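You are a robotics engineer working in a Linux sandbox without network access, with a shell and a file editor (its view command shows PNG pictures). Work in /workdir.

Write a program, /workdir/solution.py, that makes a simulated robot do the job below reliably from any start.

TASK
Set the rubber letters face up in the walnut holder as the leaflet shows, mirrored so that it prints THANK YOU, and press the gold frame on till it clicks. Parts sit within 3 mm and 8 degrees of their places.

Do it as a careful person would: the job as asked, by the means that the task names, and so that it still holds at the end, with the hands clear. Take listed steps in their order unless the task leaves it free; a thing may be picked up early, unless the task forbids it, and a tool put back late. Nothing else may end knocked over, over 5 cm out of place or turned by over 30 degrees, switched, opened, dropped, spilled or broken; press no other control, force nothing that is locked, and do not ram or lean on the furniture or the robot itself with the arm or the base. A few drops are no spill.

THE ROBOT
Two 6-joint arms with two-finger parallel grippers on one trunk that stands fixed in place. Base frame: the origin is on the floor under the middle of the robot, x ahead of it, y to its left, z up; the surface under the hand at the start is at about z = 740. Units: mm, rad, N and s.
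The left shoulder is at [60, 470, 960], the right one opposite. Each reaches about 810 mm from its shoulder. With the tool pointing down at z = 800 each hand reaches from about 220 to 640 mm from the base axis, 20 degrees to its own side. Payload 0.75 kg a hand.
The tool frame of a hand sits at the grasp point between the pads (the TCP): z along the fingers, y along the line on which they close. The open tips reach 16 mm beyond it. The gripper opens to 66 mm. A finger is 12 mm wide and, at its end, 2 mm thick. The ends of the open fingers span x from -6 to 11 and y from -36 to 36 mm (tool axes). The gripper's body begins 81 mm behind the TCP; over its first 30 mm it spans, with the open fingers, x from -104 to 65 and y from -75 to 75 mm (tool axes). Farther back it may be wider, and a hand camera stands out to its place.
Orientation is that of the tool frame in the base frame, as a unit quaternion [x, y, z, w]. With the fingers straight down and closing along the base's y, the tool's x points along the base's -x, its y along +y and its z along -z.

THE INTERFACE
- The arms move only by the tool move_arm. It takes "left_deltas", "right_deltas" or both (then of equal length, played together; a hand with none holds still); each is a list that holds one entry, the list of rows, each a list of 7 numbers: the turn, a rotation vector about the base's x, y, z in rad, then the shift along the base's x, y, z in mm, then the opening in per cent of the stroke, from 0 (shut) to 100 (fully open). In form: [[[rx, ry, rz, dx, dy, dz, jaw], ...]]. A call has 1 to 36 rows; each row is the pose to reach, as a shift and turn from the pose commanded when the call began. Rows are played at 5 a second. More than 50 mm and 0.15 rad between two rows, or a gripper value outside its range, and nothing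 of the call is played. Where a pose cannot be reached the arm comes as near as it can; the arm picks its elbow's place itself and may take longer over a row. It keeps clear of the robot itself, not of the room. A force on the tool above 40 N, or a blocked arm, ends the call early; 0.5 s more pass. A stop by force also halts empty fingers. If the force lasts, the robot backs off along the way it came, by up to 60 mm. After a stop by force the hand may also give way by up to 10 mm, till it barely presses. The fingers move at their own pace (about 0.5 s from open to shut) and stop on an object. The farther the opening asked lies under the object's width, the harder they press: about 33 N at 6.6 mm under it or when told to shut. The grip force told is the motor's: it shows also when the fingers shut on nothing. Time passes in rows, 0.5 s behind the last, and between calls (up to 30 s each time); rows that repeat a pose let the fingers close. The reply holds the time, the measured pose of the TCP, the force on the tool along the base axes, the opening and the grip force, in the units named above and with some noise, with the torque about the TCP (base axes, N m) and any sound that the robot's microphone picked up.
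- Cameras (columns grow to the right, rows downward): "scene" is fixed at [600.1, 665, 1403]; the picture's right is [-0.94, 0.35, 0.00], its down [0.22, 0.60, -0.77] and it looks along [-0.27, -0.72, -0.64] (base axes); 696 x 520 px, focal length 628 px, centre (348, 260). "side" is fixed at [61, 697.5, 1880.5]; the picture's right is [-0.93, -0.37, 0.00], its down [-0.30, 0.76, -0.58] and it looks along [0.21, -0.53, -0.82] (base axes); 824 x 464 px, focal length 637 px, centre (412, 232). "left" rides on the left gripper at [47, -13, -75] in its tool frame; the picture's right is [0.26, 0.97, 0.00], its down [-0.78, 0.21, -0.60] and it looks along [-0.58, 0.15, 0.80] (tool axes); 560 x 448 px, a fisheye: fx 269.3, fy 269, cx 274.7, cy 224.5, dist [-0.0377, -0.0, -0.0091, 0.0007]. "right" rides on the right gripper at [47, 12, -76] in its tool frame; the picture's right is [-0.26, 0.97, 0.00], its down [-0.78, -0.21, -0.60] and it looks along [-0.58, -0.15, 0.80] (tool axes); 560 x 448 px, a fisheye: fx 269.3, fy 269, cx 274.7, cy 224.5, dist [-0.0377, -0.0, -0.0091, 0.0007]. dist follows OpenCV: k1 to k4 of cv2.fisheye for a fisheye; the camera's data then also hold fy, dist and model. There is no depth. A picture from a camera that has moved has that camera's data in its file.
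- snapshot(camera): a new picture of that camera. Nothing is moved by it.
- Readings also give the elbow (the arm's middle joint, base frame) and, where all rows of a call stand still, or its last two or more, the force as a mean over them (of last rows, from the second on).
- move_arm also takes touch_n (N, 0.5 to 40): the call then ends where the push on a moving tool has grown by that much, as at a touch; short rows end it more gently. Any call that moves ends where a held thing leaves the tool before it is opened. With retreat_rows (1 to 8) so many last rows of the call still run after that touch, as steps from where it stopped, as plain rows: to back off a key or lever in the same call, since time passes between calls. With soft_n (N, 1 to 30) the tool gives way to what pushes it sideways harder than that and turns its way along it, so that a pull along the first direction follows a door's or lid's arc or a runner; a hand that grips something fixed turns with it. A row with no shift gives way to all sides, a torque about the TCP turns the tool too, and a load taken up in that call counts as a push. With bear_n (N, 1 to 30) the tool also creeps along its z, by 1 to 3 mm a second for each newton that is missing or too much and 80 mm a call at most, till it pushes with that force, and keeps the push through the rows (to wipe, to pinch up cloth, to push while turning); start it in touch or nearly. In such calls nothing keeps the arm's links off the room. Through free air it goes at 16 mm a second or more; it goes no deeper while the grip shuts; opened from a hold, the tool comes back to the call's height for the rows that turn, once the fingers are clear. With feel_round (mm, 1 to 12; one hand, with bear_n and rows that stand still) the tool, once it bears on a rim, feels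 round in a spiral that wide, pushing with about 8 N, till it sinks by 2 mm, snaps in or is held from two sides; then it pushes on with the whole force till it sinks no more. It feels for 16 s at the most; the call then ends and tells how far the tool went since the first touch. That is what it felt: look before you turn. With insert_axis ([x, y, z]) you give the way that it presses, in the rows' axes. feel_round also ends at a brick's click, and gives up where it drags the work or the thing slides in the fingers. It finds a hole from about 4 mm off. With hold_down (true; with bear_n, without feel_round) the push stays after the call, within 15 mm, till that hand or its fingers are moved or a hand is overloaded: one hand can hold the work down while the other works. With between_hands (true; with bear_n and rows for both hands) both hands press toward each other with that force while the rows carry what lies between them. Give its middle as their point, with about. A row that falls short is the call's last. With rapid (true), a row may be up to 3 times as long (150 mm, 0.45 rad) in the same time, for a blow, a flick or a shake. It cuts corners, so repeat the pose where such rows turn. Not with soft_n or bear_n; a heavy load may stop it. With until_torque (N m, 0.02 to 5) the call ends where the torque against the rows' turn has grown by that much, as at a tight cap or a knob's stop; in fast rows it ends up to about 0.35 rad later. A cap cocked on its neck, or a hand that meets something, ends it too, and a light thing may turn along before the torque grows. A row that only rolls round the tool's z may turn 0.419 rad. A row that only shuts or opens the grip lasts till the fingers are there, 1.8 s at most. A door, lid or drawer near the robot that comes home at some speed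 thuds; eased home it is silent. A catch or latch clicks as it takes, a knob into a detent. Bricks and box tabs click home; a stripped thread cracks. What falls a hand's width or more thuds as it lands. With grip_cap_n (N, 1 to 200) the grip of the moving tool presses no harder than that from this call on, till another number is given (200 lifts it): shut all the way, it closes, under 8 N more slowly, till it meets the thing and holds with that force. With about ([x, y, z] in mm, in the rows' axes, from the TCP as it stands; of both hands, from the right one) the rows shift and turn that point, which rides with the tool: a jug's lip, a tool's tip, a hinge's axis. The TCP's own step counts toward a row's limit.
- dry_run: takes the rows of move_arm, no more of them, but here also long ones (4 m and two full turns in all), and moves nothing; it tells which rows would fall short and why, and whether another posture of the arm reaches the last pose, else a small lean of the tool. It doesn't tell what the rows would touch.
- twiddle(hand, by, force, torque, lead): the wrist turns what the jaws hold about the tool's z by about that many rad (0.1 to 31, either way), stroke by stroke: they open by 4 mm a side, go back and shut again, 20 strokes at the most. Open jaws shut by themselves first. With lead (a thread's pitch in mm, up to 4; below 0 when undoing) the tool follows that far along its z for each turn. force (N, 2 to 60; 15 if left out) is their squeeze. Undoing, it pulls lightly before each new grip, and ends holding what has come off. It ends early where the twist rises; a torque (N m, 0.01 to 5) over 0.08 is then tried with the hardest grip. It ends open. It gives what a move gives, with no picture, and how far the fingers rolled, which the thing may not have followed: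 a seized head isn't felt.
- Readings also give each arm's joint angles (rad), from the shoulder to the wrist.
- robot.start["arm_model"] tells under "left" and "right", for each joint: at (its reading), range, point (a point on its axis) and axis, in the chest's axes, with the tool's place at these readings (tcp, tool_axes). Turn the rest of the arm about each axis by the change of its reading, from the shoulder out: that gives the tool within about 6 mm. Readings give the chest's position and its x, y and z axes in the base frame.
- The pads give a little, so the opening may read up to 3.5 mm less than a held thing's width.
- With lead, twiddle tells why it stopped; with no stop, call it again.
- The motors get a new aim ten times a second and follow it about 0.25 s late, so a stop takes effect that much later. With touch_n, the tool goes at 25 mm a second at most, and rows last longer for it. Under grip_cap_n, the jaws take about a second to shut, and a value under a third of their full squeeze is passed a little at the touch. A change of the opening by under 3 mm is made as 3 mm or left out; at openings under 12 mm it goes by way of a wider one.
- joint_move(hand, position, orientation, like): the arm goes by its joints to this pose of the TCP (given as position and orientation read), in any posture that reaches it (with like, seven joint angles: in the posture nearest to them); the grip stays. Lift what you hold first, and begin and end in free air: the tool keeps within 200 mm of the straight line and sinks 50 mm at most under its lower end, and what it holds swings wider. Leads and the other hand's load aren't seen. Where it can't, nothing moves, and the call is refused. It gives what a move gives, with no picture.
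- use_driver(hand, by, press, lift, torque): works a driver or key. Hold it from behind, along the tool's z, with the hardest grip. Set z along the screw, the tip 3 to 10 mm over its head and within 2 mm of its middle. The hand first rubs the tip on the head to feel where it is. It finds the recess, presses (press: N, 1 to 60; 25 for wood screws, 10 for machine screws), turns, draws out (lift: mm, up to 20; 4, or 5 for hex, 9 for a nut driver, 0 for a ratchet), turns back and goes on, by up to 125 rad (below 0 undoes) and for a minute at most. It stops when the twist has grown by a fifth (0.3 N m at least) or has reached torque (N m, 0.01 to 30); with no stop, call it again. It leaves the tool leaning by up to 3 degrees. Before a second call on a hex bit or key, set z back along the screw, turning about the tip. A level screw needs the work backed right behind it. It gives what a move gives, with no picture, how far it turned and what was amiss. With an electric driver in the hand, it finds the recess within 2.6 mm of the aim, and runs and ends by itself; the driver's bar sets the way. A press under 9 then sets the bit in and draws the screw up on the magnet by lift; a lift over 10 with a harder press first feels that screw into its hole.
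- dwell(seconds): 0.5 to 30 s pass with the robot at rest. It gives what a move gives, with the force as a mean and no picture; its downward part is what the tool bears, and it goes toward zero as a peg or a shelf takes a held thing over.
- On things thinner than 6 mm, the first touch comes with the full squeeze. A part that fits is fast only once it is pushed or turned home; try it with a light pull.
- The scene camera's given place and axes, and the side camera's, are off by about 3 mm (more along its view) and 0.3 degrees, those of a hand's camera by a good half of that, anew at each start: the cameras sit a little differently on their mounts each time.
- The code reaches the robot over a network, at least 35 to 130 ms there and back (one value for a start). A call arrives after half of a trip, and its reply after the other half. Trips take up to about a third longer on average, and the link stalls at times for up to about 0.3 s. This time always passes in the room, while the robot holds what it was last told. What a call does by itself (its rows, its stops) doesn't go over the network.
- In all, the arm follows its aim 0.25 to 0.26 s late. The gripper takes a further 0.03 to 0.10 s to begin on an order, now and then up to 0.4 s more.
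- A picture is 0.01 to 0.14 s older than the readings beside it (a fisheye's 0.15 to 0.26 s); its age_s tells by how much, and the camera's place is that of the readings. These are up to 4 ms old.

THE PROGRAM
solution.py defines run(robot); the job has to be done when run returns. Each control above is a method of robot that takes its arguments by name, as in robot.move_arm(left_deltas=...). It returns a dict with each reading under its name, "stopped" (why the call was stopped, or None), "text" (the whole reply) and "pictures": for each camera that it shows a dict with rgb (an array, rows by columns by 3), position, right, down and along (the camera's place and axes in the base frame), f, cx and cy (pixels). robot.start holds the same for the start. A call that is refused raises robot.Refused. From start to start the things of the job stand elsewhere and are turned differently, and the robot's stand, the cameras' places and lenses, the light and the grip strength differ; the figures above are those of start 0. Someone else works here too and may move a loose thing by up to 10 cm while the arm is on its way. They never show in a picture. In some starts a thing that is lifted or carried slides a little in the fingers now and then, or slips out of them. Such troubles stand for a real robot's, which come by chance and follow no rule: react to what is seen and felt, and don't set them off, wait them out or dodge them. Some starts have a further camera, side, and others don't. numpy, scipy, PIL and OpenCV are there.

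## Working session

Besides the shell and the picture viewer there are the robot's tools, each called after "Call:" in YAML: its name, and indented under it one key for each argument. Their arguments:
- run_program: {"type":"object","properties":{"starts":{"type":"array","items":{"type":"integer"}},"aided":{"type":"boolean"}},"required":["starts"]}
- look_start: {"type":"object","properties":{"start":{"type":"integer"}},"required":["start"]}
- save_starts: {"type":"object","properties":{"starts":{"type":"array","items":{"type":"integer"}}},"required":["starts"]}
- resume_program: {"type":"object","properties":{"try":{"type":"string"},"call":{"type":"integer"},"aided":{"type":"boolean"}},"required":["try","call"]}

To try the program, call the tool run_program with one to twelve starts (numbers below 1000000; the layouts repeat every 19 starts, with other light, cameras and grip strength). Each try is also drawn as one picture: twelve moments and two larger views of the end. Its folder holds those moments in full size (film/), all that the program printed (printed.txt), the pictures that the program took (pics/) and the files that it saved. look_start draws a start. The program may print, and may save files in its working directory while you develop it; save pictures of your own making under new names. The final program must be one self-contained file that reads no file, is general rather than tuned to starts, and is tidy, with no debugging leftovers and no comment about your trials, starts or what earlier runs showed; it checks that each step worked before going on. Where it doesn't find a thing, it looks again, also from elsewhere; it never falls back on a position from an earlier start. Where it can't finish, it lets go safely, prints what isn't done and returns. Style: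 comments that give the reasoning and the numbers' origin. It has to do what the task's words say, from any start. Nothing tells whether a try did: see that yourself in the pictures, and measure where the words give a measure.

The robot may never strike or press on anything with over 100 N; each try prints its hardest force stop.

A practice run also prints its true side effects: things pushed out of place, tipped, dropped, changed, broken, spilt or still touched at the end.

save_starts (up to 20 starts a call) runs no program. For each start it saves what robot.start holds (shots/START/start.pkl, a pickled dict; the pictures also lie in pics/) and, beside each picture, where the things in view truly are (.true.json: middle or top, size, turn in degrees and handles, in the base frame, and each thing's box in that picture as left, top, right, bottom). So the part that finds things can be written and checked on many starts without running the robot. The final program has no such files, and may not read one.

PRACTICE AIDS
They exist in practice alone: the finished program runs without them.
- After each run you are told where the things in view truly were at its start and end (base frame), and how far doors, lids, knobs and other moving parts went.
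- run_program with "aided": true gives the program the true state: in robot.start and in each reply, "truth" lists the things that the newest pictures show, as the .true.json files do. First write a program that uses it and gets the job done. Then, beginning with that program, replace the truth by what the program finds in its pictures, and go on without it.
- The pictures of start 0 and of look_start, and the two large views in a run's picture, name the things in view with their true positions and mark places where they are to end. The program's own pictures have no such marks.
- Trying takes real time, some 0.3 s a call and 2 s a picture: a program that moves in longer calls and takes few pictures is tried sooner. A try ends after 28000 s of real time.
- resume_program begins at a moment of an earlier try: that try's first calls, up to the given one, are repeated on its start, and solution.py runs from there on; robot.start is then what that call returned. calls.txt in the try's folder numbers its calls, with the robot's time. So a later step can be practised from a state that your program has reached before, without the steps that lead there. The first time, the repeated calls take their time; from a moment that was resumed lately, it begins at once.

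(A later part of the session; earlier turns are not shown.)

```bash
cd /workdir/dev; cat src/p1_geometry.py src/p2_fit.py
```

```text
"""Sets the rubber letters in the walnut holder and presses the gold frame on.

Lengths are in mm, angles in rad. Unless a name says otherwise, places are given in
the board's frame: its origin lies on the table under the middle of the holder, x
points away from the robot, y runs along the holder to the robot's left, z is up.
"""
import functools

import cv2
import numpy as np
from scipy.spatial.transform import Rotation

DEG = np.pi / 180
UP = np.array([0., 0., 1.])
RNG = np.random.default_rng(0)

# Sizes of the kit, as measured on its parts.
TABLE_Z = 740.                      # in the base frame; the hands refine it by sight
BOARD = np.array([120., 270.])      # half sizes
BOARD_TOP = 10.
HOLDER = np.array([22., 112.])
HOLDER_TOP = 40.
POCKET = np.array([12.5, 9.5])
POCKET_DEPTH = 12.
PITCH = 23.
FRAME = np.array([25., 115.])
FRAME_HEIGHT = 14.
WINDOW = np.array([9.7, 102.])
SHEET = np.array([211., 292.])      # the leaflet's half width and its length
SHEET_LEAN = 30 * DEG


# ---------------------------------------------------------------- poses

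def rx(a):
    c, s = np.cos(a), np.sin(a)
    return np.array([[1, 0, 0], [0, c, -s], [0, s, c]])


def ry(a):
    c, s = np.cos(a), np.sin(a)
    return np.array([[c, 0, s], [0, 1, 0], [-s, 0, c]])


def rz(a):
    c, s = np.cos(a), np.sin(a)
    return np.array([[c, -s, 0], [s, c, 0], [0, 0, 1]])


def rot(vector):
    return cv2.Rodrigues(np.array(vector, float))[0]


def rotvec(R):
    return Rotation.from_matrix(R).as_rotvec()


def pose(R=None, p=(0, 0, 0)):
    T = np.eye(4)
    if R is not None:
        T[:3, :3] = R
    T[:3, 3] = p
    return T


def inv(T):
    return pose(T[:3, :3].T, -T[:3, :3].T @ T[:3, 3])


def apply(T, points):
    return np.asarray(points, float) @ T[:3, :3].T + T[:3, 3]


def shifted(T, shift):
    return pose(T[:3, :3], T[:3, 3] + shift)


def moved(T, step, pivot):
    """T after a step of six numbers: a shift, and a turn about the pivot."""
    R = rot(step[3:])
    return pose(R, pivot + step[:3] - R @ pivot) @ T


def step_between(start, end, pivot):
    """The step that `moved` needs to get from one pose to the other."""
    M = end @ inv(start)
    return np.r_[apply(M, pivot) - pivot, rotvec(M[:3, :3])]


def spread(shift, turn):
    """Covariance of a step from its standard deviations in mm and degrees."""
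    return np.diag(np.r_[np.ones(3) * shift, np.ones(3) * turn * DEG] ** 2)


def norm(v):
    return np.linalg.norm(v, axis=-1)


def unit(v):
    return v / (norm(v)[..., None] + 1e-12)


def angle(a, b):
    return np.arccos(np.clip(unit(a) @ unit(b), -1, 1))


def box(low, high, T=None):
    """A box as (pose of its middle, half sizes); its corners are given in frame T."""
    low, high = np.array(low, float), np.array(high, float)
    middle = pose(p=(low + high) / 2)
    return (middle if T is None else T @ middle), (high - low) / 2


def hidden(points, eye, boxes):
    """Which points lie behind one of the boxes, seen from the eye."""
    hit = np.zeros(len(points), bool)
    for T, half in boxes:
        start = (points - T[:3, 3]) @ T[:3, :3]
        way = (eye - points) @ T[:3, :3] + 1e-9
        a, b = (-half - start) / way, (half - start) / way
        hit |= (np.minimum(np.maximum(a, b).min(1), 1)
                > np.maximum(np.minimum(a, b).max(1), 0))
    return hit


def distances(points, boxes):
    """Signed distance of each point from the nearest of the boxes."""
    T, half = np.array([b[0] for b in boxes]), np.array([b[1] for b in boxes])
    d = np.abs((points - T[:, None, :3, 3]) @ T[:, :3, :3]) - half[:, None]
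    return (norm(np.maximum(d, 0)) + np.minimum(d.max(-1), 0)).min(0)
# ---------------------------------------------------------------- pictures

# Edges are judged on the logarithm of the colour, so that the light cancels out.
# BRIGHT parts the walnut from what is round it, WARM (red over blue) the board from
# the table, GOLD (green over blue) the frame from the board. ANY takes a change of
# colour in either sense, for the pale blocks, which stand before all of these.
BRIGHT, WARM, GOLD, ANY = range(4)
FEATURES = np.array([[1 / 3, 1 / 3, 1 / 3], [1, 0, -1], [0, 1, -1]], np.float32)
CONTRAST = np.array([0.25, 0.25, 0.35, 0.10], np.float32)    # that of a clear edge


def sample(image, uv):
    """Bilinear values of an image at any array of pixel places; zero outside it."""
    flat = uv.reshape(-1, 2).astype(np.float32)
    grid = np.r_[flat, np.zeros((1024 - len(flat) % 1024, 2), np.float32)]
    values = cv2.remap(image, grid.reshape(-1, 1024, 2), None, cv2.INTER_LINEAR)
    return values.reshape(len(grid), -1)[:len(flat)].reshape(uv.shape[:-1] + image.shape[2:])


def blur(image, sigma):
    return cv2.GaussianBlur(image, (0, 0), sigma)


def slopes(image):
    return cv2.Sobel(image, -1, 1, 0) / 8, cv2.Sobel(image, -1, 0, 1) / 8


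class Lens:
    """Maps between points in a camera's frame and its pixels."""

    def __init__(self, picture):
        self.f = np.array([picture["f"], picture.get("fy", picture["f"])])
        self.centre = np.array([picture["cx"], picture["cy"]])
        self.dist = picture.get("dist")
        self.size = np.array(picture["rgb"].shape[1::-1])

    def stretch(self, theta):
        t, k = theta * theta, self.dist
        return 1 + t * (k[0] + t * (k[1] + t * (k[2] + t * k[3])))

    def pixels(self, X):
        if self.dist is None:
            return X[..., :2] / np.maximum(X[..., 2:], 1) * self.f + self.centre
        r = np.hypot(X[..., 0], X[..., 1]) + 1e-9
        theta = np.minimum(np.arctan2(r, X[..., 2]), 1.5)
        return X[..., :2] * (theta * self.stretch(theta) / r)[..., None] * self.f + self.centre

    def rays(self, uv):
        x = (np.asarray(uv, float) - self.centre) / self.f
        if self.dist is None:
            return unit(np.concatenate([x, np.ones_like(x[..., :1])], -1))
        r = theta = norm(x)
        for _ in range(8):
            theta = r / self.stretch(theta)
        return np.concatenate([unit(x) * np.sin(theta)[..., None], np.cos(theta)[..., None]], -1)

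    def frame_mask(self):
        """The pixels that show the room: a fisheye's picture is a disc."""
        mask = np.zeros(self.size[::-1], np.float32)
        mask[3:-3, 3:-3] = 1
        if self.dist is not None:
            v, u = np.indices(mask.shape)
            mask[np.hypot(u - self.centre[0], v - self.centre[1]) > self.size[0] / 2 - 9] = 0
        return mask


def camera_pose(picture):
    axes = np.array([picture["right"], picture["down"], picture["along"]]).T
    return pose(Rotation.from_matrix(axes).as_matrix(), picture["position"])


class View:
    """A picture, the pose T of its camera, and a mask of the pixels that count."""

    def __init__(self, picture, T):
        self.lens = Lens(picture)
        self.T = T
        self.rgb = picture["rgb"].astype(np.float32)
        self.log = np.log(self.rgb + 10)        # the 10 keeps the grain of black down
        self.mask = self.lens.frame_mask()
        self.fields = {}

    @property
    def eye(self):
        return self.T[:3, 3]

    def project(self, points):
        return self.lens.pixels((points - self.eye) @ self.T[:3, :3])

    def sees(self, points):
        return sample(self.mask, self.project(points)) > 0.99

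    def on_plane(self, uv, z):
        rays = self.lens.rays(uv) @ self.T[:3, :3].T
        return self.eye + rays * ((z - self.eye[2]) / np.minimum(rays[..., 2], -1e-3))[..., None]

    def field(self, kind, sigma):
        """Edge vectors of one kind, about 1 long on a clear edge, spread over sigma
        pixels. For ANY the angle is doubled, so that the sense drops out."""
        if (kind, 0) not in self.fields:
            if kind == ANY:
                gx, gy = slopes(blur(self.log, 0.7))
                a, b = (gx * gx - gy * gy).mean(2), 2 * (gx * gy).mean(2)
                size = np.sqrt(np.hypot(a, b))
            else:
                a, b = slopes(blur(self.log @ FEATURES[kind], 1.0))
                size = np.hypot(a, b)
            size = (size * 3.5 / CONTRAST[kind]) ** 2       # an edge is 3.5 pixels wide
            scale = size / (1 + size) * self.mask / (np.hypot(a, b) + 1e-9)
            self.fields[kind, 0] = np.dstack([a * scale, b * scale])
        if (kind, sigma) not in self.fields:
            spread_out = blur(self.fields[kind, 0], sigma)
            self.fields[kind, sigma] = spread_out * np.float32(np.hypot(1, sigma / 1.8))
        return self.fields[kind, sigma]


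# ---------------------------------------------------------------- fitting outlines

# An outline is an array with a row for each sample along a thing's edges: the point,
# the edge's direction, the side on which the feature is higher, its kind, a weight.
POINT, ALONG, SIDE, KIND, WEIGHT = slice(0, 3), slice(3, 6), slice(6, 9), 9, 10


def edge(a, b, side, kind, gap, weight=1., trim=1.2):
    """Samples about `gap` apart from a to b, kept `trim` away from the corners."""
    a, b = np.array(a, float), np.array(b, float)
    length = norm(b - a)
    count = max(1, round((length - 2 * trim) / gap))
    s = trim + (np.arange(count) + 0.5) / count * (length - 2 * trim)
    along = (b - a) / length
    return np.c_[a + s[:, None] * along, np.tile(np.r_[along, side, kind, weight], (count, 1))]


def box_outline(low, high, eye, kind, sense, gap, foot=1., crease=0.):
    """The silhouette of a box; sense is 1 where the feature is higher outside. Its
    foot edges, and the creases under its lit top, get weights of their own."""
    ends = np.array([low, high], float)
    rows = []
    for axis in range(3):
        i, j = (axis + 1) % 3, (axis + 2) % 3
        for a, b in ((0, 0), (0, 1), (1, 0), (1, 1)):
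            start, out = ends[0].copy(), np.zeros(3)
            start[i], start[j], out[i], out[j] = ends[a, i], ends[b, j], 2 * a - 1, 2 * b - 1
            end = start.copy()
            end[axis] = high[axis]
            facing = (eye - start) * out > 0
            if facing[i] != facing[j]:
                rows.append(edge(start, end, out * sense, kind, gap,
                                 foot if out[2] < 0 else 1.))
            elif facing[i] and crease and out[2] > 0:
                rows.append(edge(start, end, UP - out, BRIGHT, gap, crease))
    return np.concatenate(rows)


def linearise(view, outline, T, pivot):
    """Pixels, their normals, their derivatives by a step of T, and pixels per mm."""
    points = apply(T, outline[:, POINT])
    uv = view.project(points)
    J = np.stack([view.project(points + d * 0.01) - uv for d in np.eye(3)], -1) / 0.01
    along = np.einsum("nij,nj->ni", J, outline[:, ALONG] @ T[:3, :3].T)
    side = np.einsum("nij,nj->ni", J, outline[:, SIDE] @ T[:3, :3].T)
    normal = unit(np.c_[along[:, 1], -along[:, 0]])
    normal *= np.where((normal * side).sum(1) < 0, -1, 1)[:, None]
    return uv, normal, np.concatenate([J, np.cross((points - pivot)[:, None], J)], -1), norm(along)


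def response(view, uv, normal, kind, sigma):
    """How well the picture's edges agree with samples of one kind, from 0 to 1."""
    if kind == ANY:
        x, y = normal[..., 0], normal[..., 1]
        normal = np.stack([x * x - y * y, 2 * x * y], -1)
    return np.maximum((sample(view.field(kind, sigma), uv) * normal).sum(-1), 0)


def search(view, outline_at, start, pivot, cov, sigmas=(8, 5, 3, 2), count=600):
    """The pose near `start` whose outline best meets the picture's edges: random
    steps drawn from cov, the best of which are bred on ever sharper edges."""
    info = np.linalg.inv(cov)
    steps, T = np.zeros((1, 6)), start
    for level, sigma in enumerate(sigmas):
        outline = outline_at(T, view.eye)
        uv, normal, J, scale = linearise(view, outline, T, pivot)
        near = np.flatnonzero((np.abs(uv - view.lens.size / 2) < view.lens.size / 2 + 15).all(1))
        if len(near) < 8:
            return T
        near = RNG.permutation(near)[:300]
        outline, uv, normal, J = outline[near], uv[near], normal[near], J[near]
        weight = outline[:, WEIGHT] * np.minimum(scale[near], 1)
        here = step_between(start, T, pivot)
        across = np.einsum("ni,nij->nj", normal, J)
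        metric = across.T @ across / len(across)
        for turn, reach in enumerate((0.8, 0.8, 0.4)):
            if level == turn == 0:
                new = RNG.multivariate_normal(np.zeros(6), cov, 5 * count)
            else:
                jitter = np.linalg.inv(2 * info + metric / (sigma * reach) ** 2)
                new = (steps[RNG.integers(len(steps), size=count)]
                       + RNG.normal(size=(count, 6)) @ np.linalg.cholesky(jitter).T)
            steps = np.r_[steps, new]
            score = -0.5 * np.einsum("ni,ij,nj->n", steps, info, steps)
            for kind in np.unique(outline[:, KIND]).astype(int):
                i = outline[:, KIND] == kind
                shift = ((steps - here) @ J[i].reshape(-1, 6).T).reshape(len(steps), -1, 2)
                score += response(view, uv[i] + shift, normal[i], kind, sigma) @ weight[i]
            steps = steps[np.argsort(-score)[:20]]
        T = moved(start, steps[0], pivot)
    return T


def agreement(view, outline, R, places, sigma):
    """For each place, the weight of the outline, turned by R, that meets an edge there."""
    points = (outline[:, POINT] @ R.T) + places[:, None]
    uv = view.project(points)
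    along = view.project(points + outline[:, ALONG] @ R.T) - uv
    side = view.project(points + outline[:, SIDE] @ R.T) - uv
    normal = unit(along[..., ::-1] * [1, -1])
    normal *= np.sign((normal * side).sum(-1))[..., None]
    weight = outline[:, WEIGHT] * np.minimum(norm(along), 1)
    kinds = outline[:, KIND]
    return sum((response(view, uv[:, kinds == kind], normal[:, kinds == kind], int(kind), sigma)
                * weight[:, kinds == kind]).sum(1) for kind in np.unique(kinds))


def grid(*axes):
    return np.stack(np.meshgrid(*axes, indexing="ij"), -1).reshape(-1, len(axes))


def sweep(views, outline, places, yaws, sigma, count=4):
    """The level poses, of all these, at which an outline fits best: at most one for
    each yaw, the best first."""
    best = []
    for yaw in yaws:
        score = sum(agreement(view, outline, rz(yaw), places, sigma) for view in views)
        best.append((score.max(), pose(rz(yaw), places[score.argmax()])))
    return [T for _, T in sorted(best, key=lambda pair: -pair[0])[:count]]


def find_edges(view, uv, normal, kinds, reach):
    """Offset along each normal to the nearest fitting edge, and its clarity (0 to 1)."""
    t = np.arange(-reach - 1.5, reach + 1.6, 0.5)
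    along = np.c_[-normal[:, 1], normal[:, 0]]
    profile = sum(sample(view.rgb, (uv + s * along)[:, None] + t[:, None] * normal[:, None])
                  for s in (-1.2, 0, 1.2)) / 3
    log = np.log(profile + 10)
    change = log[:, 4:] - log[:, :-4]
    signed = np.einsum("ntc,nc->nt", change, FEATURES[np.minimum(kinds, GOLD)])
    signed = np.where((kinds == ANY)[:, None], norm(change) / 3 ** 0.5, signed)
    clarity = np.tanh(1.5 * signed / CONTRAST[kinds][:, None])
    # The blur mixes plain colours, not logarithms: the edge lies at their steepest.
    steep, t = norm(profile[:, 4:] - profile[:, :-4]), t[2:-2]
    peak = (steep[:, 1:-1] >= steep[:, :-2]) & (steep[:, 1:-1] > steep[:, 2:])
    merit = np.where(peak, (clarity * np.exp(-0.5 * (t / reach) ** 2))[:, 1:-1], -1)
    rows, best = np.arange(len(uv)), merit.argmax(1) + 1
    a, b, c = (steep[rows, best + k] for k in (-1, 0, 1))
    good = merit.max(1) > 0.15
    offset = np.where(good, t[best] + 0.25 * (a - c) / np.minimum(a - 2 * b + c, -1e-6), 0)
    good &= sample(view.mask, uv + normal * offset[:, None]) > 0.99
    return offset, np.where(good, clarity[rows, best], 0)


class Fit:
    """A fitted pose T; `info` is what the pictures tell about a step from it, `seen`
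    the weight of the outline in view and `share` the part of that found there."""

    def __init__(self, T, info, seen, share):
        self.T, self.info, self.seen, self.share = T, info, seen, share


def refine(views, outline_at, T, start, pivot, cov, reaches=(4, 3, 2, 2)):
    """Robust least squares from T on edges found to a fraction of a pixel, with a
    prior of covariance cov about `start`."""
    prior = np.linalg.inv(cov)
    for reach in reaches:
        parts = []
        for view in views:
            outline = outline_at(T, view.eye)
            outline = outline[view.sees(apply(T, outline[:, POINT]))]
            if len(outline):
                uv, normal, J, scale = linearise(view, outline, T, pivot)
                offset, clarity = find_edges(view, uv, normal, outline[:, KIND].astype(int), reach)
                parts.append(np.c_[np.einsum("ni,nij->nj", normal, J), offset, clarity,
                                   outline[:, WEIGHT] * np.minimum(scale, 1)])
        if not parts:
            return Fit(T, np.zeros((6, 6)), 0., 0.)
        rows = np.concatenate(parts)
        A, (offset, clarity, weight) = rows[:, :6], rows[:, 6:].T
        pull, step = prior @ step_between(start, T, pivot), np.zeros(6)
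        for _ in range(5):
            agree = clarity / (1 + ((offset - A @ step) / (0.4 * reach)) ** 2) ** 2
            weighted = A.T * (agree * weight)
            step = np.linalg.solve(weighted @ A + prior, weighted @ offset - pull)
        T = moved(T, step, pivot)
    return Fit(T, weighted @ A, weight.sum(), agree @ weight / (weight.sum() + 1e-9))




def fit_outline(view, outline_at, start, pivot, cov, sigmas=(8, 5, 3, 2), count=300):
    T = search(view, outline_at, start, pivot, cov, sigmas, count)
    return refine([view], outline_at, T, start, pivot, cov)
```

```bash
cd /workdir/dev; cat src/p3_hand.py src/p4_arm.py
```

```text
# ---------------------------------------------------------------- the hand's shape

STROKE = 66.
# Corners of a finger in the tool frame, with y counted outward from half the opening,
# as triangulated in the hand cameras' pictures: its blade, and its root.
BLADE = np.array([[-0.1, -1, 13.6], [9.7, -0.9, 13.7], [8.6, 1.5, 15.7], [0, 1.5, 15.7],
                  [-22.3, 5.1, -49], [20, 6, -39], [18, 19.3, -29.2], [-20, 20, -35]])
ROOT = np.array([[20, 6, -39], [18, 19.3, -29.2], [-22.3, 5.1, -49], [28, 6, -47],
                 [28, 26, -47], [24, 27, -72], [21, 5, -72], [-28, 5, -72]])
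PAD = np.array([4., 0., 10.])       # the middle of the fingers' last 10 mm, where they grip
# Rail, housing, camera and wrist: they fill the span that the robot's data give.
BODY = (([-30, -75, -111], [30, 75, -72]), ([-112, -26, -140], [-30, 26, -81]),
        ([30, -28, -111], [65, 28, -68]), ([-38, -38, -235], [38, 38, -111]))


def finger(corners, width, side):
    return (corners + [0, width / 2, 0]) * [1, side, 1]


def lines(corners, pairs, count):
    return np.concatenate([np.linspace(corners[i], corners[j], count) for i, j in pairs])


def finger_outline(width):
    """The three edges of each finger that always stand against the room."""
    rows = []
    for side in (-1, 1):
        p = finger(BLADE, width, side)
        rows += [edge(p[0], p[4], [-1, -side, 0], BRIGHT, 1.5),
                 edge(p[0], p[1], [0, -side, 1], BRIGHT, 0.7),
                 edge(p[2], p[6], [1, side, 0], BRIGHT, 1.5)]
    return np.concatenate(rows)


def mask_hull(view, points, margin):
    """Takes what the points cover, and a margin in pixels, out of the view's mask."""
    hull = cv2.convexHull(np.round(view.project(points) * 8).astype(np.int32))
    cv2.fillConvexPoly(view.mask, hull, 0, shift=3)
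    cv2.polylines(view.mask, [hull], True, 0, 2 * margin, shift=3)


def mask_fingers(view, tool, width):
    pairs = [(i, j) for i in range(8) for j in range(i)]
    for side in (-1, 1):
        for part in (BLADE, ROOT):
            mask_hull(view, apply(tool, lines(finger(part, width, side), pairs, 5)), 4)
    view.mask[-45:] = 0             # the gripper's body


@functools.lru_cache(None)
def hand_spheres(width):
    """The hand as balls (x, y, z, radius) that include the room it should be given:
    little at the fingertips, which are guided by sight, 7 mm round the body."""
    balls = []
    for side in (-1, 1):
        blade = lines(finger(BLADE, width, side), ((0, 4), (1, 5), (2, 6), (3, 7)), 9)
        balls.append(np.c_[blade, 1 + (16 - blade[:, 2]) / 16])
        balls.append(np.c_[finger(ROOT, width, side), np.full(len(ROOT), 7)])
    for low, high in BODY:
        axes = [np.linspace(a + 9, b - 9, int(np.ceil((b - a - 18) / 24)) + 1)
                for a, b in zip(low, high)]
        middles = grid(*axes)
        balls.append(np.c_[middles, np.full(len(middles), 19)])
    return np.concatenate(balls)


def clearance(tool, width, solids):
    """The least gap between the hand and the solids, beyond the room it is given."""
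    balls = hand_spheres(round(width))
    return (distances(apply(tool, balls[:, :3]), solids) - balls[:, 3]).min()


# ---------------------------------------------------------------- the arm's kinematics

# The links and joint ranges of robot.start["arm_model"], in one sense for both arms.
SHOULDER = {"left": np.array([60., 470, 960]), "right": np.array([60., -470, 960])}
SENSE = {"left": np.array([-1, 1, 1, -1, 1, -1]), "right": np.ones(6)}
UPPER_ARM, FOREARM, WRIST_TO_TCP = np.array([59.6, 0, 300]), 300., 199.7
# The ranges are cut to keep the elbow bent (straight at 0.2) and the wrist unflipped.
LOWEST = np.array([-2.9, -1.6, 0.5, -1.5, 0.3, -2.95])
HIGHEST = np.array([2.9, 1.15, 2.9, 1.5, 2.1, 2.95])


def chain(hand, q):
    """The tool's pose in the base frame, and a point and the axis of each joint."""
    waist = rz(q[0])
    upper = waist @ ry(q[1])
    fore = upper @ ry(q[2])
    wrist = fore @ rz(q[3]) @ ry(q[4])
    shoulder = SHOULDER[hand]
    elbow = shoulder + upper @ UPPER_ARM
    centre = elbow + fore[:, 2] * FOREARM
    return (pose(wrist @ rz(q[5]), centre + wrist[:, 2] * WRIST_TO_TCP),
            np.array([shoulder, shoulder, elbow, centre, centre, centre]),
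            np.array([UP, waist[:, 1], waist[:, 1], fore[:, 2], wrist[:, 1], wrist[:, 2]]))


def joints_for(hand, T):
    """The elbow-up joint angles for a tool pose; too far off, the arm comes out straight."""
    centre = T[:3, 3] - T[:3, 2] * WRIST_TO_TCP - SHOULDER[hand]
    upper, offset = norm(UPPER_ARM), np.arctan2(UPPER_ARM[0], UPPER_ARM[2])
    bend = np.arccos(np.clip((centre @ centre - upper ** 2 - FOREARM ** 2)
                             / (2 * upper * FOREARM), -1, 1))
    waist = np.arctan2(centre[1], centre[0])
    shoulder = (np.arctan2(np.hypot(*centre[:2]), centre[2]) - offset
                - np.arctan2(FOREARM * np.sin(bend), upper + FOREARM * np.cos(bend)))
    M = (rz(waist) @ ry(shoulder + bend + offset)).T @ T[:3, :3]
    return np.array([waist, shoulder, bend + offset, np.arctan2(M[1, 2], M[0, 2]),
                     np.arccos(np.clip(M[2, 2], -1, 1)), np.arctan2(M[2, 1], -M[2, 0])])


def jacobian(points, axes, pivot):
    return np.r_[np.cross(axes, pivot - points).T, axes.T]


def gravity(hand, q):
    """Torque of the arm's weight on each joint in N m, from rough masses of the links."""
    tool, points, axes = chain(hand, q)
    torque = np.zeros(6)
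    for kg, middle, joints in ((0.8, (points[1] + points[2]) / 2, 2),
                               (0.7, (points[2] + points[3]) / 2, 3),
                               (1.0, points[3] + 80 * tool[:3, 2], 6)):
        torque[:joints] -= kg * 9.81e-3 * jacobian(points, axes, middle)[2, :joints]
    return torque
# ---------------------------------------------------------------- the arms

# What stands between the readings and the true hand, with its likely size: an offset
# in each joint (the tool is 2 to 6 degrees off), sag per N m in four of them, a shift
# of the base against the board, and what the fingers leave unknown of the camera's seat.
ERROR_MEAN = np.r_[np.zeros(6), np.array([-0.15, -0.05, 0, 0]) * DEG, np.zeros(9)]
ERROR_SIZE = np.r_[np.array([1.5, 0.8, 1, 3.5, 2.2, 3.5, 0.1, 0.2, 0.3, 0.1]) * DEG,
                   5, 5, 2, 1, 1, 1, np.full(3, 0.2 * DEG)]
UNMODELLED = spread(0.6, 0.15)      # the scatter of pictures about that model


def lag(hand, q):
    """How far the joints rest beyond their aims, when going up and when going down:
    they droop under their load and trail by their friction. From the readings, in mrad."""
    load = gravity(hand, q)
    droop = np.array([0, 2.7, -1.8, 0, 0.3, 0]) + np.array([0, 2.9, 2.2, 5, 1.6, 0]) * load
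    friction = np.array([2.3, 8 + 1.73 * load[1], 6.7, 2, 3.5, 3.2])
    return (droop - friction) / 1000, (droop + friction) / 1000


class Trouble(Exception):
    """A step did not go as planned; the job looks again and goes on from there."""


class Arm:
    """One arm. It learns from its camera where its hand truly is, and aims its
    joints beyond their goals by their friction, so that they come to rest on them."""

    def __init__(self, robot, hand, base):
        self.robot, self.hand, self.base = robot, hand, base
        self.errors, self.error_cov = ERROR_MEAN.copy(), np.diag(ERROR_SIZE ** 2)
        self.sightings = []
        self.rest = np.eye(4)           # what the last picture added to the model
        self.aim = None
        self.jaw = STROKE
        self.read(robot.start)
        self.mount = self.find_mount(robot.start["pictures"][hand])

    # ------------------------------------------------------------ where the hand is

    def read(self, reply):
        """Takes in a reply. The joint angles come rounded, so the pose refines them."""
        hand = self.hand
        self.reply, self.width = reply, reply[hand + "_width"]
        told = pose(Rotation.from_quat(reply[hand + "_orientation"]).as_matrix(),
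                    reply[hand + "_position"])
        q = np.delete(reply[hand + "_joint angles"], 2) * SENSE[hand]
        T, points, axes = chain(hand, q)
        weight = np.r_[14, 14, 14, 1400, 1400, 1400]       # one over each reading's noise
        A = jacobian(points, axes, T[:3, 3]) * weight[:, None]
        miss = step_between(T, told, T[:3, 3]) * weight
        self.q = q + np.linalg.solve(A.T @ A + 1000 ** 2 * np.eye(6), A.T @ miss)

    def find_mount(self, picture):
        """The camera's pose in the tool frame, set right by the fingers that it sees."""
        given = inv(chain(self.hand, self.q)[0]) @ camera_pose(picture)
        view, outline, cov = View(picture, given), finger_outline(self.width), spread(1.6, 0.2)
        fits = [fit_outline(view, lambda T, eye: outline, np.eye(4), view.eye, cov, (5, 3, 2))
                for _ in range(3)]
        return inv(max(fits, key=lambda fit: fit.share).T) @ given

    def model(self, q):
        """The tool's pose at the readings q, and its derivative by the errors."""
        errors, load = self.errors, gravity(self.hand, q)
        T, points, axes = chain(self.hand, q + errors[:6] + np.r_[0, errors[6:10], 0] * load)
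        J = jacobian(points, axes, T[:3, 3])
        J = np.c_[J, J[:, 1:5] * load[1:5], np.eye(6, 3), np.kron(np.eye(2), T[:3, :3])]
        T = self.base @ shifted(T, errors[10:13]) @ pose(rot(errors[16:]), errors[13:16])
        return T, np.kron(np.eye(2), self.base[:3, :3]) @ J

    @property
    def tool(self):
        return self.model(self.q)[0] @ self.rest

    def joints(self, tool):
        """The readings at which the tool truly has this pose."""
        errors = self.errors
        T = inv(self.base) @ tool @ inv(pose(rot(errors[16:]), errors[13:16]) @ self.rest)
        q = joints_for(self.hand, shifted(T, -errors[10:13])) - errors[:6]
        return q - np.r_[0, errors[6:10], 0] * gravity(self.hand, q)

    def reaches(self, tool, spare=0.):
        q = self.joints(tool)
        return bool(((q > LOWEST + spare) & (q < HIGHEST - spare)).all())

    def doubt(self):
        """Covariance of the tool's pose, about the TCP."""
        J = self.model(self.q)[1]
        return J @ self.error_cov @ J.T + 2 * UNMODELLED

    def learn(self, tool, info):
        """Adds a sighting of the tool's true pose and fits the errors to all of them
        anew, robustly, so that a picture that was misread does no lasting harm."""
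        self.sightings.append((self.q, tool, np.linalg.solve(np.eye(6) + info @ UNMODELLED, info)))
        for turn in range(4 if len(self.sightings) < 8 else 2):
            H = np.diag(ERROR_SIZE ** -2)
            pull = H @ (ERROR_MEAN - self.errors)
            for q, seen, weight in self.sightings:
                T, J = self.model(q)
                miss = step_between(T, seen, T[:3, 3])
                if len(self.sightings) >= 8 or turn > 1:
                    weight = weight / (1 + miss @ weight @ miss / 12)
                H, pull = H + J.T @ weight @ J, pull + J.T @ weight @ miss
            self.error_cov = np.linalg.inv(H)
            self.errors = self.errors + self.error_cov @ pull
        self.rest = inv(self.model(self.q)[0]) @ tool

    def view(self, picture=None):
        """A picture from the hand's camera, placed by the model, with the fingers masked."""
        if picture is None:
            picture = self.robot.snapshot(camera=self.hand)["pictures"][self.hand]
        view = View(picture, self.tool @ self.mount)
        mask_fingers(view, self.tool, self.width)
        return view

    # ------------------------------------------------------------ moving

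    def rebase(self):
        """Rows count from the last command, which is unknown at the start and after a
        stop. A joint move to where the hand already is makes it known."""
        aim = self.q - lag(self.hand, self.q)[1]
        T = chain(self.hand, aim)[0]
        self.read(self.robot.joint_move(
            hand=self.hand, position=T[:3, 3].tolist(),
            orientation=Rotation.from_matrix(T[:3, :3]).as_quat().tolist(),
            like=list(self.reply[self.hand + "_joint angles"])))
        self.aim = aim

    def send(self, aims, **options):
        """Plays the joints' aims as rows, in calls short enough to turn by under pi."""
        for first in range(0, len(aims), 20):
            start, rows = chain(self.hand, self.aim)[0], []
            for aim in aims[first:first + 20]:
                step = step_between(start, chain(self.hand, aim)[0], start[:3, 3])
                rows.append([*step[3:].tolist(), *step[:3].tolist(), 100 * self.jaw / STROKE])
            self.read(self.robot.move_arm(**{self.hand + "_deltas": [rows]}, **options))
            self.aim = aim
            if self.reply["stopped"]:
                self.aim = None
                raise Trouble(f"the {self.hand} arm was stopped: {self.reply['stopped']}")

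    def play(self, goals, hold=1):
        """Leads the readings through the goals, a row each, and notes how far behind
        its aim each joint ends."""
        if self.aim is None:
            self.rebase()
        aims, last, way = [self.aim], self.q, np.zeros(6, int)
        for goal in goals:
            going = np.abs(goal - last) > 4e-4
            way = np.where(going, np.sign(goal - last), way)
            last = np.where(going, goal, last)
            aim = np.where(going, goal - np.where(way > 0, *lag(self.hand, goal)), aims[-1])
            step = step_between(*(chain(self.hand, q)[0] for q in (aims[-1], aim)),
                                chain(self.hand, aim)[0][:3, 3])
            rows = int(max(norm(step[:3]) / 45, norm(step[3:]) / 0.14)) + 1   # a row's limits
            aims += list(np.linspace(aims[-1], aim, rows + 1)[1:])
        self.send(aims[1:] + aims[-1:] * hold)
        return way

    def follow(self, tools, pace=28., hold=1):
        """Moves through the tool poses by straight lines in the joints, at most `pace`
        mm a row, easing in and out."""
        corners = np.array([self.q] + [self.joints(T) for T in tools])
        return self.travel(corners, pace, hold)

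    def travel(self, corners, pace=28., hold=1):
        length = [0.]
        for a, b in zip(corners, corners[1:]):
            step = jacobian(*chain(self.hand, (a + b) / 2)[1:],
                            chain(self.hand, (a + b) / 2)[0][:3, 3]) @ (b - a)
            length.append(length[-1] + max(norm(step[:3]), 230 * norm(step[3:]), 1e-3))
        rows = int(1.25 * length[-1] / pace) + 1
        speed = np.minimum(np.minimum(np.arange(rows), np.arange(rows)[::-1]) + 1, 3)
        along = np.cumsum(speed) / speed.sum() * length[-1]
        return self.play(np.array([np.interp(along, length, q) for q in corners.T]).T, hold)

    def line(self, tool, pace=15., hold=1):
        """Moves the tool along a straight line."""
        start = self.tool
        step = step_between(start, tool, start[:3, 3])
        parts = int(max(norm(step[:3]) / 15, norm(step[3:]) / 0.1)) + 1
        return self.follow([moved(start, step * (k + 1) / parts, start[:3, 3])
                            for k in range(parts)], pace, hold)

    def set_jaw(self, width, rows=3, **options):
        if self.aim is None:
            self.rebase()
        self.jaw = width
        self.send([self.aim] * rows, **options)
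```

```bash
cd /workdir/dev; cat src/p5_ground.py src/p6_blocks.py; cat spy.py x2.py data.py s0.py build.py
```

```text
# ---------------------------------------------------------------- board and holder

HOLDER_BOX = box([*-HOLDER, BOARD_TOP], [*HOLDER, HOLDER_TOP])


def pocket_place(slot):
    """The middle of a pocket's mouth; slot 0 is at the robot's right."""
    return np.array([0, (slot - 4) * PITCH, HOLDER_TOP])


def rim(middle, half, kind, sense, gap, weight=1.):
    """A level rectangle's outline; sense is 1 where the feature is higher outside."""
    signs = np.array([[1, 1, 0], [-1, 1, 0], [-1, -1, 0], [1, -1, 0], [1, 1, 0]])
    corners = middle + signs * np.r_[half, 0]
    return np.concatenate([edge(a, b, sense * unit(a + b - 2 * middle), kind, gap, weight)
                           for a, b in zip(corners, corners[1:])])


@functools.lru_cache(None)
def pocket_rims(filled):
    """An empty pocket is darker than the walnut round it, a block's foot is paler."""
    return np.concatenate([rim(pocket_place(slot), POCKET, BRIGHT, 1, 4, 0.7)
                           for slot in range(filled, 9)] + [np.zeros((0, 11))])


def ground_outline(eye, filled, blockers):
    """Board and holder as seen from the eye. Shadows blur the foot edges."""
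    outline = np.r_[
        box_outline([*-HOLDER, BOARD_TOP], [*HOLDER, HOLDER_TOP], eye, BRIGHT, 1, 4, 0.3, 0.5),
        box_outline([*-BOARD, 0], [*BOARD, BOARD_TOP], eye, WARM, -1, 8, 0.3),
        pocket_rims(filled)]
    blockers = [(HOLDER_BOX[0], HOLDER_BOX[1] - 0.1)] + blockers
    return outline[~hidden(outline[:, POINT], eye, blockers)]


def find_board(picture):
    """The board's pose in the base frame, from a fixed camera, and that camera's view
    in the board's frame; None if the board does not show."""
    view = View(picture, camera_pose(picture))
    tops = np.r_[rim(HOLDER_TOP * UP, HOLDER, BRIGHT, 1, 14, 2.),
                 rim(BOARD_TOP * UP, BOARD, WARM, -1, 24)]
    places = grid(np.arange(280, 580, 7.), np.arange(-240, 240, 7.), [TABLE_Z])
    fits = []
    for T in sweep([view], tops, places, np.arange(-24, 25, 3) * DEG, 3):
        fits.append(fit_outline(view, lambda T, eye: ground_outline(apply(inv(T), eye), 0, []),
                                T, T[:3, 3], np.diag([6, 6, 3, 0.006, 0.006, 0.03]) ** 2))
    fit = max(fits, key=lambda f: f.share * f.seen)
    if fit.share < 0.4:
        return None, None
    view.T = inv(fit.T) @ view.T
    yaw = np.arctan2(fit.T[1, 0], fit.T[0, 0])
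    return pose(rz(yaw), [*fit.T[:2, 3], TABLE_Z]), view


def place_view(arm, view, filled, blockers):
    """Puts a hand's view right by the board and holder in it; tells if that worked."""
    def outline_at(T, eye):
        return ground_outline(apply(inv(T), eye), filled, blockers)

    start, pivot, cov = np.eye(4), arm.tool[:3, 3], arm.doubt()
    lost = np.trace(cov[:3, :3]) > 3 ** 2
    fit = refine([view], outline_at, start, start, pivot, cov)
    for attempt in range(6):
        if fit.share > 0.6 and (attempt > 2 or not lost):
            break
        other = fit_outline(view, outline_at, start, pivot, cov * (1 + attempt // 2))
        fit = max(fit, other, key=lambda f: f.share * f.seen)
    if fit.share < 0.5 or fit.seen < 15:
        return fit
    view.T = inv(fit.T) @ view.T
    arm.learn(view.T @ inv(arm.mount), fit.info)
    return fit


# ---------------------------------------------------------------- leaflet and frame

SHEET_POSE = pose(ry(SHEET_LEAN), [0, 0, 6])    # its lower edge stands 6 mm above the table


def leaflet_outline():
    corners = apply(SHEET_POSE, [[0, -SHEET[0], 0], [0, SHEET[0], 0], [0, *SHEET],
                                 [0, -SHEET[0], SHEET[1]], [0, -SHEET[0], 0]])
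    middle = corners[:4].mean(0)
    return np.concatenate([edge(a, b, unit(2 * middle - a - b), BRIGHT, 12)
                           for a, b in zip(corners, corners[1:])])


def find_leaflet(views):
    """The pose of the leaflet's lower edge, behind the board; None if it does not show."""
    outline = leaflet_outline()
    places = grid(np.arange(BOARD[0], 320, 7.), np.arange(-260, 260, 10.), [0.])
    cov = np.diag([8, 12, 2, 0.006, 0.006, 0.04]) ** 2
    fits = [refine(views, lambda T, eye: outline, T, T, T[:3, 3], cov, (8, 6, 4, 3, 2))
            for T in sweep(views, outline, places, np.arange(-21, 22, 3) * DEG, 4)]
    fit = max(fits, key=lambda f: f.share * f.seen)
    return fit


def frame_outline(T, eye, blockers=()):
    """The frame's own origin lies under its middle, level with the skirt's lower edge."""
    outline = np.r_[
        box_outline([*-FRAME, 0], [*FRAME, FRAME_HEIGHT], apply(inv(T), eye), ANY, 1, 4, 0.4, 0.7),
        rim(FRAME_HEIGHT * UP, WINDOW, ANY, 1, 4)]
    return outline[~hidden(apply(T, outline[:, POINT]), eye, blockers)]


def find_frame(views):
    """The frame's pose where it lies flat on the board."""
    tops = np.r_[rim(FRAME_HEIGHT * UP, FRAME, GOLD, -1, 14),
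                 rim(FRAME_HEIGHT * UP, WINDOW, GOLD, 1, 14)]
    places = grid(np.arange(-150, 180, 5.), np.arange(-200, 201, 8.), [BOARD_TOP])
    cov = np.diag([4, 6, 1, 0.006, 0.006, 0.04]) ** 2
    fits = [refine(views, frame_outline, T, T, T[:3, 3], cov, (6, 4, 3, 2))
            for T in sweep(views, tops, places, np.arange(-30, 31, 3) * DEG, 3)]
    return max(fits, key=lambda f: f.share * f.seen)
# ---------------------------------------------------------------- the letter blocks

# A block's frame lies under its foot, with z toward the rubber and y to the letter's top.
FOOT = np.array([[-9., -12, 0], [9, 12, 16]])
HEAD = np.array([[-8.9, -8.95, 16], [8.9, 8.95, 26.5]])
BLOCK_TOP = 28.                     # the letter stands 1.5 mm proud of the head
MIDDLE = np.array([0., 0, 14])
CORNERS = np.array([[x, y, z] for part in (FOOT, HEAD + [[0, 0, 0], [0, 0, 1.5]])
                    for x in part[:, 0] for y in part[:, 1] for z in part[:, 2]])
HALF_TURN = pose(rz(np.pi))


def arc(a, b, start, end, y=0.):
    t = np.linspace(start, end, 1 + abs(end - start) // 15) * DEG
    return np.c_[a * np.cos(t), y + b * np.sin(t)].tolist()


def mirrored(half):
    return half + [[-x, y] for x, y in half[::-1]]


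# The faces in the leaflet's order from right to left, traced from close pictures:
# polygons that run anticlockwise round the black.
GLYPHS = {
    "T": [mirrored([[1.5, -6.3], [1.5, 3.95], [5.45, 3.95], [5.45, 6.3]])],
    "H": [mirrored([[2.5, -0.8], [2.5, -6.3], [5.45, -6.3], [5.45, 6.3], [2.5, 6.3],
                    [2.5, 1.6]])],
    "A": [mirrored([[2.25, -3.1], [3.3, -6.3], [6.2, -6.3], [1.5, 6.3]]),
          [[0, 2.6], [1.3, -0.8], [-1.3, -0.8]]],
    "N": [[[-5.4, -6.3], [-2.3, -6.3], [2.75, 1.7], [2.75, -6.3], [5.4, -6.3], [5.4, 6.3],
           [2.3, 6.3], [-2.75, -1.7], [-2.75, 6.3], [-5.4, 6.3]]],
    "K": [[[5.35, -6.3], [5.35, 6.3], [2.5, 6.3], [2.5, 1.3], [-2.7, 6.3], [-6, 6.3],
           [-0.8, 0.8], [-6.4, -6.3], [-3.1, -6.3], [1.1, -1], [2.5, -2.2], [2.5, -6.3]]],
    "leaf": [[[-3.1, 6.3], [-5.1, 2.8], [-4.9, 1.4], [-6.6, -0.2], [-4.8, -2.8], [-4.5, -4.1],
              [-0.8, -4.9], [-0.4, -7.7], [0.6, -7.7], [0.6, -4.2], [1.5, -3.5], [4.6, -2.7],
              [6.4, 1.7], [4.7, 2.3], [4.6, 3.8], [3, 5.5], [0.7, 4.5], [-0.5, 5.6]]],
    "Y": [mirrored([[1.5, -6.3], [1.5, -0.9], [5.8, 6.3], [2.7, 6.3], [0.1, 1.7]])],
    "O": [arc(6.5, 6.5, 0, 345), arc(3.45, 4.1, 345, 0)],
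    "U": [arc(5.55, 5.2, 180, 360, -1.2) + [[5.55, 6.3], [2.75, 6.3]]
          + arc(2.75, 2.75, 360, 180, -1.2) + [[-2.75, 6.3], [-5.55, 6.3]]],
}
LETTERS = list(GLYPHS)
EITHER_WAY = ("N", "O")             # the same after a half turn


@functools.lru_cache(None)
def glyph_edges(letter):
    rows = []
    for polygon in GLYPHS[letter]:
        corners = np.c_[polygon, np.full(len(polygon), BLOCK_TOP)]
        for a, b in zip(corners, np.roll(corners, -1, 0)):
            if norm(b - a) > 1.2:
                out = np.cross(unit(b - a), UP)         # the tracing took in 0.12 mm of blur
                rows.append(edge(a - 0.12 * out, b - 0.12 * out, out, BRIGHT, 1.5, 0.7, 0.5))
    return np.concatenate(rows)


def body_edges():
    """Samples on all edges of a block, with the normals of the two faces that meet there."""
    profile = np.array([[12, 0], [12, 16], [8.95, 16], [8.95, 26.5]])
    profile = np.r_[profile, profile[::-1] * [-1, 1]]
    ring = [np.c_[np.full(8, x), profile] for x in (-8.95, 8.95)]
    after = np.roll(ring[0], -1, 0)
    faces = np.cross(unit(after - ring[0]), [1, 0, 0])
    rows = []
    for k in range(8):
        parts = [(ring[0][k], ring[1][k], faces[k - 1])]
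        parts += [(r[k], r[(k + 1) % 8], np.array([x, 0, 0])) for r, x in zip(ring, (-1, 1))]
        for a, b, face in parts:
            e = edge(a, b, face + faces[k], ANY, 2.5, trim=0.8)
            rows.append(np.c_[e, np.tile(np.r_[face, faces[k]], (len(e), 1))])
    return np.concatenate(rows)


BODY_EDGES = body_edges()


def block_boxes(T=None, grow=0.):
    return [box(FOOT[0] - grow, FOOT[1] + grow, T), box(HEAD[0] - grow, HEAD[1] + grow, T)]


def block_outline(T, eye, letter=None, blockers=()):
    """What the eye sees of a block with pose T. Creases count less than the silhouette;
    the raised letter shows its base on the eye's side and its top on the other."""
    own = apply(inv(T), eye)
    to_eye = own - BODY_EDGES[:, POINT]
    facing = sum((to_eye * BODY_EDGES[:, k:k + 3]).sum(1) > 0 for k in (11, 14))
    outline = BODY_EDGES[facing > 0, :11]
    outline[:, WEIGHT] = np.where(facing[facing > 0] == 1, 1, 0.3)
    outline = outline[~hidden(outline[:, POINT], own, block_boxes(grow=-0.15))]
    if letter and unit(own - BLOCK_TOP * UP)[2] > 0.35:
        glyph = glyph_edges(letter).copy()
        glyph[glyph[:, SIDE] @ own > 0, 2] = HEAD[1, 2]
        outline = np.r_[outline, glyph]
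    return outline[~hidden(apply(T, outline[:, POINT]), eye, blockers)]


def seat(slot):
    """A block's pose in its pocket: the letter's top points away from the robot."""
    return pose(rz(-np.pi / 2), pocket_place(slot) - POCKET_DEPTH * UP)
import pickle, traceback
np.set_printoptions(precision=2, suppress=True, linewidth=170)
LOG=[]
OUT=open('out.txt','w') if __name__!='core' else None
def say(*a): print(*a,file=OUT,flush=True)
class Spy:
    def __init__(s,r): s.r=r; s.start=r.start; s.truth={}; s.take(r.start); s.n=0
    def take(s,o):
        for t in o.get('truth') or []: s.truth[t['name']]=t
    def __getattr__(s,n):
        def f(**k):
            o=getattr(s.r,n)(**k); s.take(o); s.last=o; s.n+=1
            for l in o.get('text','').split('\n'):
                if 'sound' in l or 'click' in l or 'thud' in l: say('   SOUND',l)
            return o
        return f
_play=Arm.play
def play(self,goals,hold=1):
    q0=self.q.copy()
    way=_play(self,goals,hold)
    LOG.append(('play',self.hand,q0,np.array(goals),self.aim,self.q,way,{k:v for k,v in self.reply.items() if k!='truth'}))
    return way
Arm.play=play
DOWN=np.diag([-1.,1,-1])
NAMES=dict(zip(LETTERS,['letter t block','letter h block','letter a block','letter n block','letter k block','maple leaf block','letter y block','letter o block','letter u block']))
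def run(robot):
    try: go(Spy(robot))
    except Exception: say(traceback.format_exc()); print('EXC')
    finally: pickle.dump(LOG,open('log.pkl','wb'))
TIPS=np.array([[-1,0,15.7],[10,0,15.7]])
def head_grip(side,tilt):
    z=np.array([np.sin(tilt),0,-np.cos(tilt)]); y=np.array([0,side,0.]); R=np.c_[np.cross(y,z),y,z]
    p=-R@PAD; p[2]=18-(TIPS@R.T)[:,2].min()
    return inv(pose(R,p))
def settle(a,tool,point=PAD,tol=0.35,n=4,tag=''):
    E=[]
    for k in range(n+1):
        e=apply(a.tool,point)-apply(tool,point); E.append(e)
        if (norm(e[:2])<tol and abs(e[2])<2*tol) or k==n: break
        a.play([a.joints(tool)])
    say('     settle',tag,*E)
def go(robot):
    H=robot.truth['walnut stamp holder']['centre']; base=pose(p=[-H[0],-H[1],-740])
    LOG.append(('start',robot.start,base))
    arms={h:Arm(robot,h,base) for h in ('left','right')}
    FB=[box([60,-115,10],[110,115,24])]; seated=[]
    def look(a,tag,pic=None,extra=[]):
        v=a.view(pic); T0=v.T.copy()
        f=place_view(a,v,0,FB+extra+[b for s in seated for b in block_boxes(seat(s),1.5)])
        LOG.append(('look',a.hand,tag,pic or robot.last['pictures'][a.hand],v.T,a.tool,a.width,f.share,dict(robot.truth),a.q))
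        return v
    def park(a):
        s=1 if a.hand=='left' else -1
        a.follow([shifted(a.tool,[0,0,max(0,150-a.tool[2,3])]),base@pose(rz(-s*0.5)@DOWN,[290,380*s,1000])])
    def held(a,G,l,tag):
        v=look(a,tag,extra=block_boxes(a.tool@G,1.5)); T0=a.tool@G; R=np.kron(np.eye(2),a.tool[:3,:3])
        cov=R@np.diag([1.5,.7,1.,1.5*DEG,3*DEG,1.5*DEG])**2@R.T
        f=refine([v],lambda T,e:block_outline(T,e,l),T0,T0,apply(a.tool,PAD),cov)
        Gn=inv(a.tool)@f.T; d=step_between(G,Gn,PAD); say('   held',tag,'%.2f %d'%(f.share,f.seen),d[:3],d[3:]/DEG,'w',a.width)
        LOG.append(('block',f.T,l))
        return Gn
    for h,a in arms.items(): look(a,'start',robot.start['pictures'][h]); park(a)
    for h,s in (('left',1),('right',-1)):
        a=arms[h]
        for p,yaw,t in (([-110,100*s,170],-s*0.3,0),([-40,120*s,140],-s*1.4,0),([-20,200*s,140],s*0.8,0),([0,100*s,120],s*1.3,0.4)):
            T=pose(rz(yaw)@ry(t)@DOWN,p)
            if a.reaches(T): a.follow([T]); look(a,'survey')
        P=[]
        for k in range(8): a.send([a.aim]*2); P.append(a.tool[:3,3])
        say('repeat',np.array(P).T-P[0][:,None])
        done=0
        for l,n in NAMES.items():
            t=robot.truth[n]; c=apply(base,t['centre'])
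            if t['tilt'] or done>=2 or c[1]*s<0: continue
            B=pose(rz(t['yaw']*DEG),c-MIDDLE); slot=(6+done if s>0 else 1+done)
            opts=[]
            for side in (1,-1):
                for tilt in (0,.2,-.2,.4,-.4,.55,-.55):
                    G=head_grip(side,tilt)
                    if all(a.reaches(shifted(X@inv(G),[0,0,z]),.05) for X in (B,seat(slot)) for z in (0,70)) and clearance(B@inv(G),32,[HOLDER_BOX,box([150,-300,0],[300,300,130])]+FB)>0: opts.append((abs(tilt)+RNG.random()*.3,side,tilt,G))
            if not opts: continue
            _,side,tilt,G=min(opts); say(h,l,'slot',slot,'side',side,'tilt',tilt)
            T=B@inv(G); a.jaw=32
            a.follow([shifted(a.tool,[0,0,max(0,110-a.tool[2,3])]),shifted(T,[0,0,70]),shifted(T,[0,0,22])])
            v=look(a,'pre'); cov=np.diag([2,2,.3,.003,.003,.05])**2
            f=refine([v],lambda T,e:block_outline(T,e,l),B,B,c,cov); say('  pre %.2f'%f.share,f.T[:3,3]-B[:3,3])
            if f.share<.55: continue
            B=f.T; T=B@inv(G); a.line(T); settle(a,T,tol=.6,n=2,tag='grasp')
            G=inv(a.tool)@B; G=held(a,G,l,'open')
            a.set_jaw(0,5); G=held(a,G,l,'shut')
            a.line(shifted(a.tool,[0,0,60])); G=held(a,G,l,'lifted')
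            for trial in range(3):
                S=seat(slot); foot=lambda: G[:3,3]
                a.follow([shifted(shifted(S,[0,0,60])@inv(G),RNG.normal(size=3)*[15,15,0]),shifted(S,[0,0,30])@inv(G),shifted(S,[0,0,21])@inv(G)])
                for k in range(2):
                    G=held(a,G,l,'hover'); T=shifted(S,[0,0,19-k])@inv(G); a.line(T); settle(a,T,foot(),.25,3)
                G=held(a,G,l,'last'); d=step_between(S,a.tool@G,S[:3,3]); say('   off',(a.tool@G)[:3,3]-S[:3,3],d[3:]/DEG)
                a.line(shifted(S,[0,0,11])@inv(G),pace=3); e=(a.tool@G)[:3,3]-S[:3,3]
                say('  TRIAL','IN' if e[2]<14 else 'OUT',e,a.reply[h+'_force'])
                G=held(a,G,l,'down'); say('   off',(a.tool@G)[:3,3]-S[:3,3])
                if trial==2 and e[2]<14:
                    a.line(shifted(S,[0,0,0.5])@inv(G),pace=5); say('   home',(a.tool@G)[:3,3]-S[:3,3],a.reply[h+'_force']); G=held(a,G,l,'home');say('   off',(a.tool@G)[:3,3]-S[:3,3])
                if trial<2: a.line(shifted(a.tool,[0,0,30]))
            a.set_jaw(30); a.line(shifted(a.tool,[0,0,25])); seated.append(slot); v=look(a,'after')
            f=refine([v],lambda T,e:block_outline(T,e,l),S,S,S[:3,3],spread(2,3)); say('  seated %.2f'%f.share,f.T[:3,3]-S[:3,3],robot.truth[n]['centre'],robot.truth[n]['yaw'])
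            done+=1
        a.jaw=66; park(a)
from core import *
import pickle,glob
np.set_printoptions(precision=2, suppress=True, linewidth=170)
def load(run,st):
    log=pickle.load(open(f'/workdir/runs/{run}_start{st}/log.pkl','rb'))
    base=log[0][2]; L=[]
    for e in log:
        if e[0]=='look':
            v=View(e[3],e[4]); mask_fingers(v,e[5],e[6]); v.hand=e[1]; v.tag=e[2]; v.tool=e[5]; v.share=e[7]; v.truth=e[8]; v.st=st; v.base=base; L.append(v)
    return log,L
def crop(v,c,mm=26,size=200):
    u=v.project(np.array([c],float))[0]; k=size/2/(mm*v.lens.f[0]/norm(c-v.eye))
    M=np.array([[k,0,size/2-k*u[0]],[0,k,size/2-k*u[1]]])
    return cv2.warpAffine(v.rgb[:,:,::-1].astype(np.uint8),M,(size,size),flags=cv2.INTER_CUBIC),M
def sheet(ims,n,name='/tmp/t.png'):
    ims=list(ims)+[ims[0]*0]*(-len(ims)%n)
    cv2.imwrite(name,np.vstack([np.hstack(ims[k:k+n]) for k in range(0,len(ims),n)]))
from data import *
import json,time
out={}
for st in range(19):
    S=pickle.load(open(f'../shots/{st}/start.pkl','rb')); tr={t['name']:t for c in S['pictures'] for t in json.load(open(f'../shots/{st}/pics/000_{c}.true.json'))['things']}
    t=time.time(); B,v=find_board(S['pictures']['scene']); t1=time.time()
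    H=np.array(tr['walnut stamp holder']['centre'])*[1,1,0]+[0,0,740]
    lf=find_leaflet([v]); t2=time.time(); fr=find_frame([v]); t3=time.time()
    yaw=lambda T: np.arctan2(T[1,0],T[0,0])/DEG
    L=tr['leaflet'];F=tr['gold retaining frame']
    print(st,(B[:3,3]-H)[:2].round(1),round(yaw(B),1),'| leaf %.2f %d'%(lf.share,lf.seen),(apply(lf.T,[96.3,0,0])+H-L['centre'])[:2].round(),round(yaw(lf.T)-90-L['yaw']),(L['centre']-H)[:2],'| frame %.2f'%fr.share,(fr.T[:3,3]+H-F['centre'])[:2].round(),round(yaw(fr.T)-90-F['yaw']),np.diff([t,t1,t2,t3]).round(1))
    out[st]=(v.T,lf.T,fr.T,tr,H)
pickle.dump(out,open('scene0.pkl','wb'))
import glob,sys
parts=sorted(glob.glob('/workdir/dev/src/p*.py'))
src='\n\n\n'.join(open(p).read().strip('\n') for p in parts)+'\n'
open('/workdir/dev/core.py','w').write(src)
if len(sys.argv)>1:
    extra='' if sys.argv[1]=='final' else ''.join('\n\n'+open('/workdir/dev/'+a).read() for a in sys.argv[1:])
    open('/workdir/solution.py','w').write(src+extra)
```

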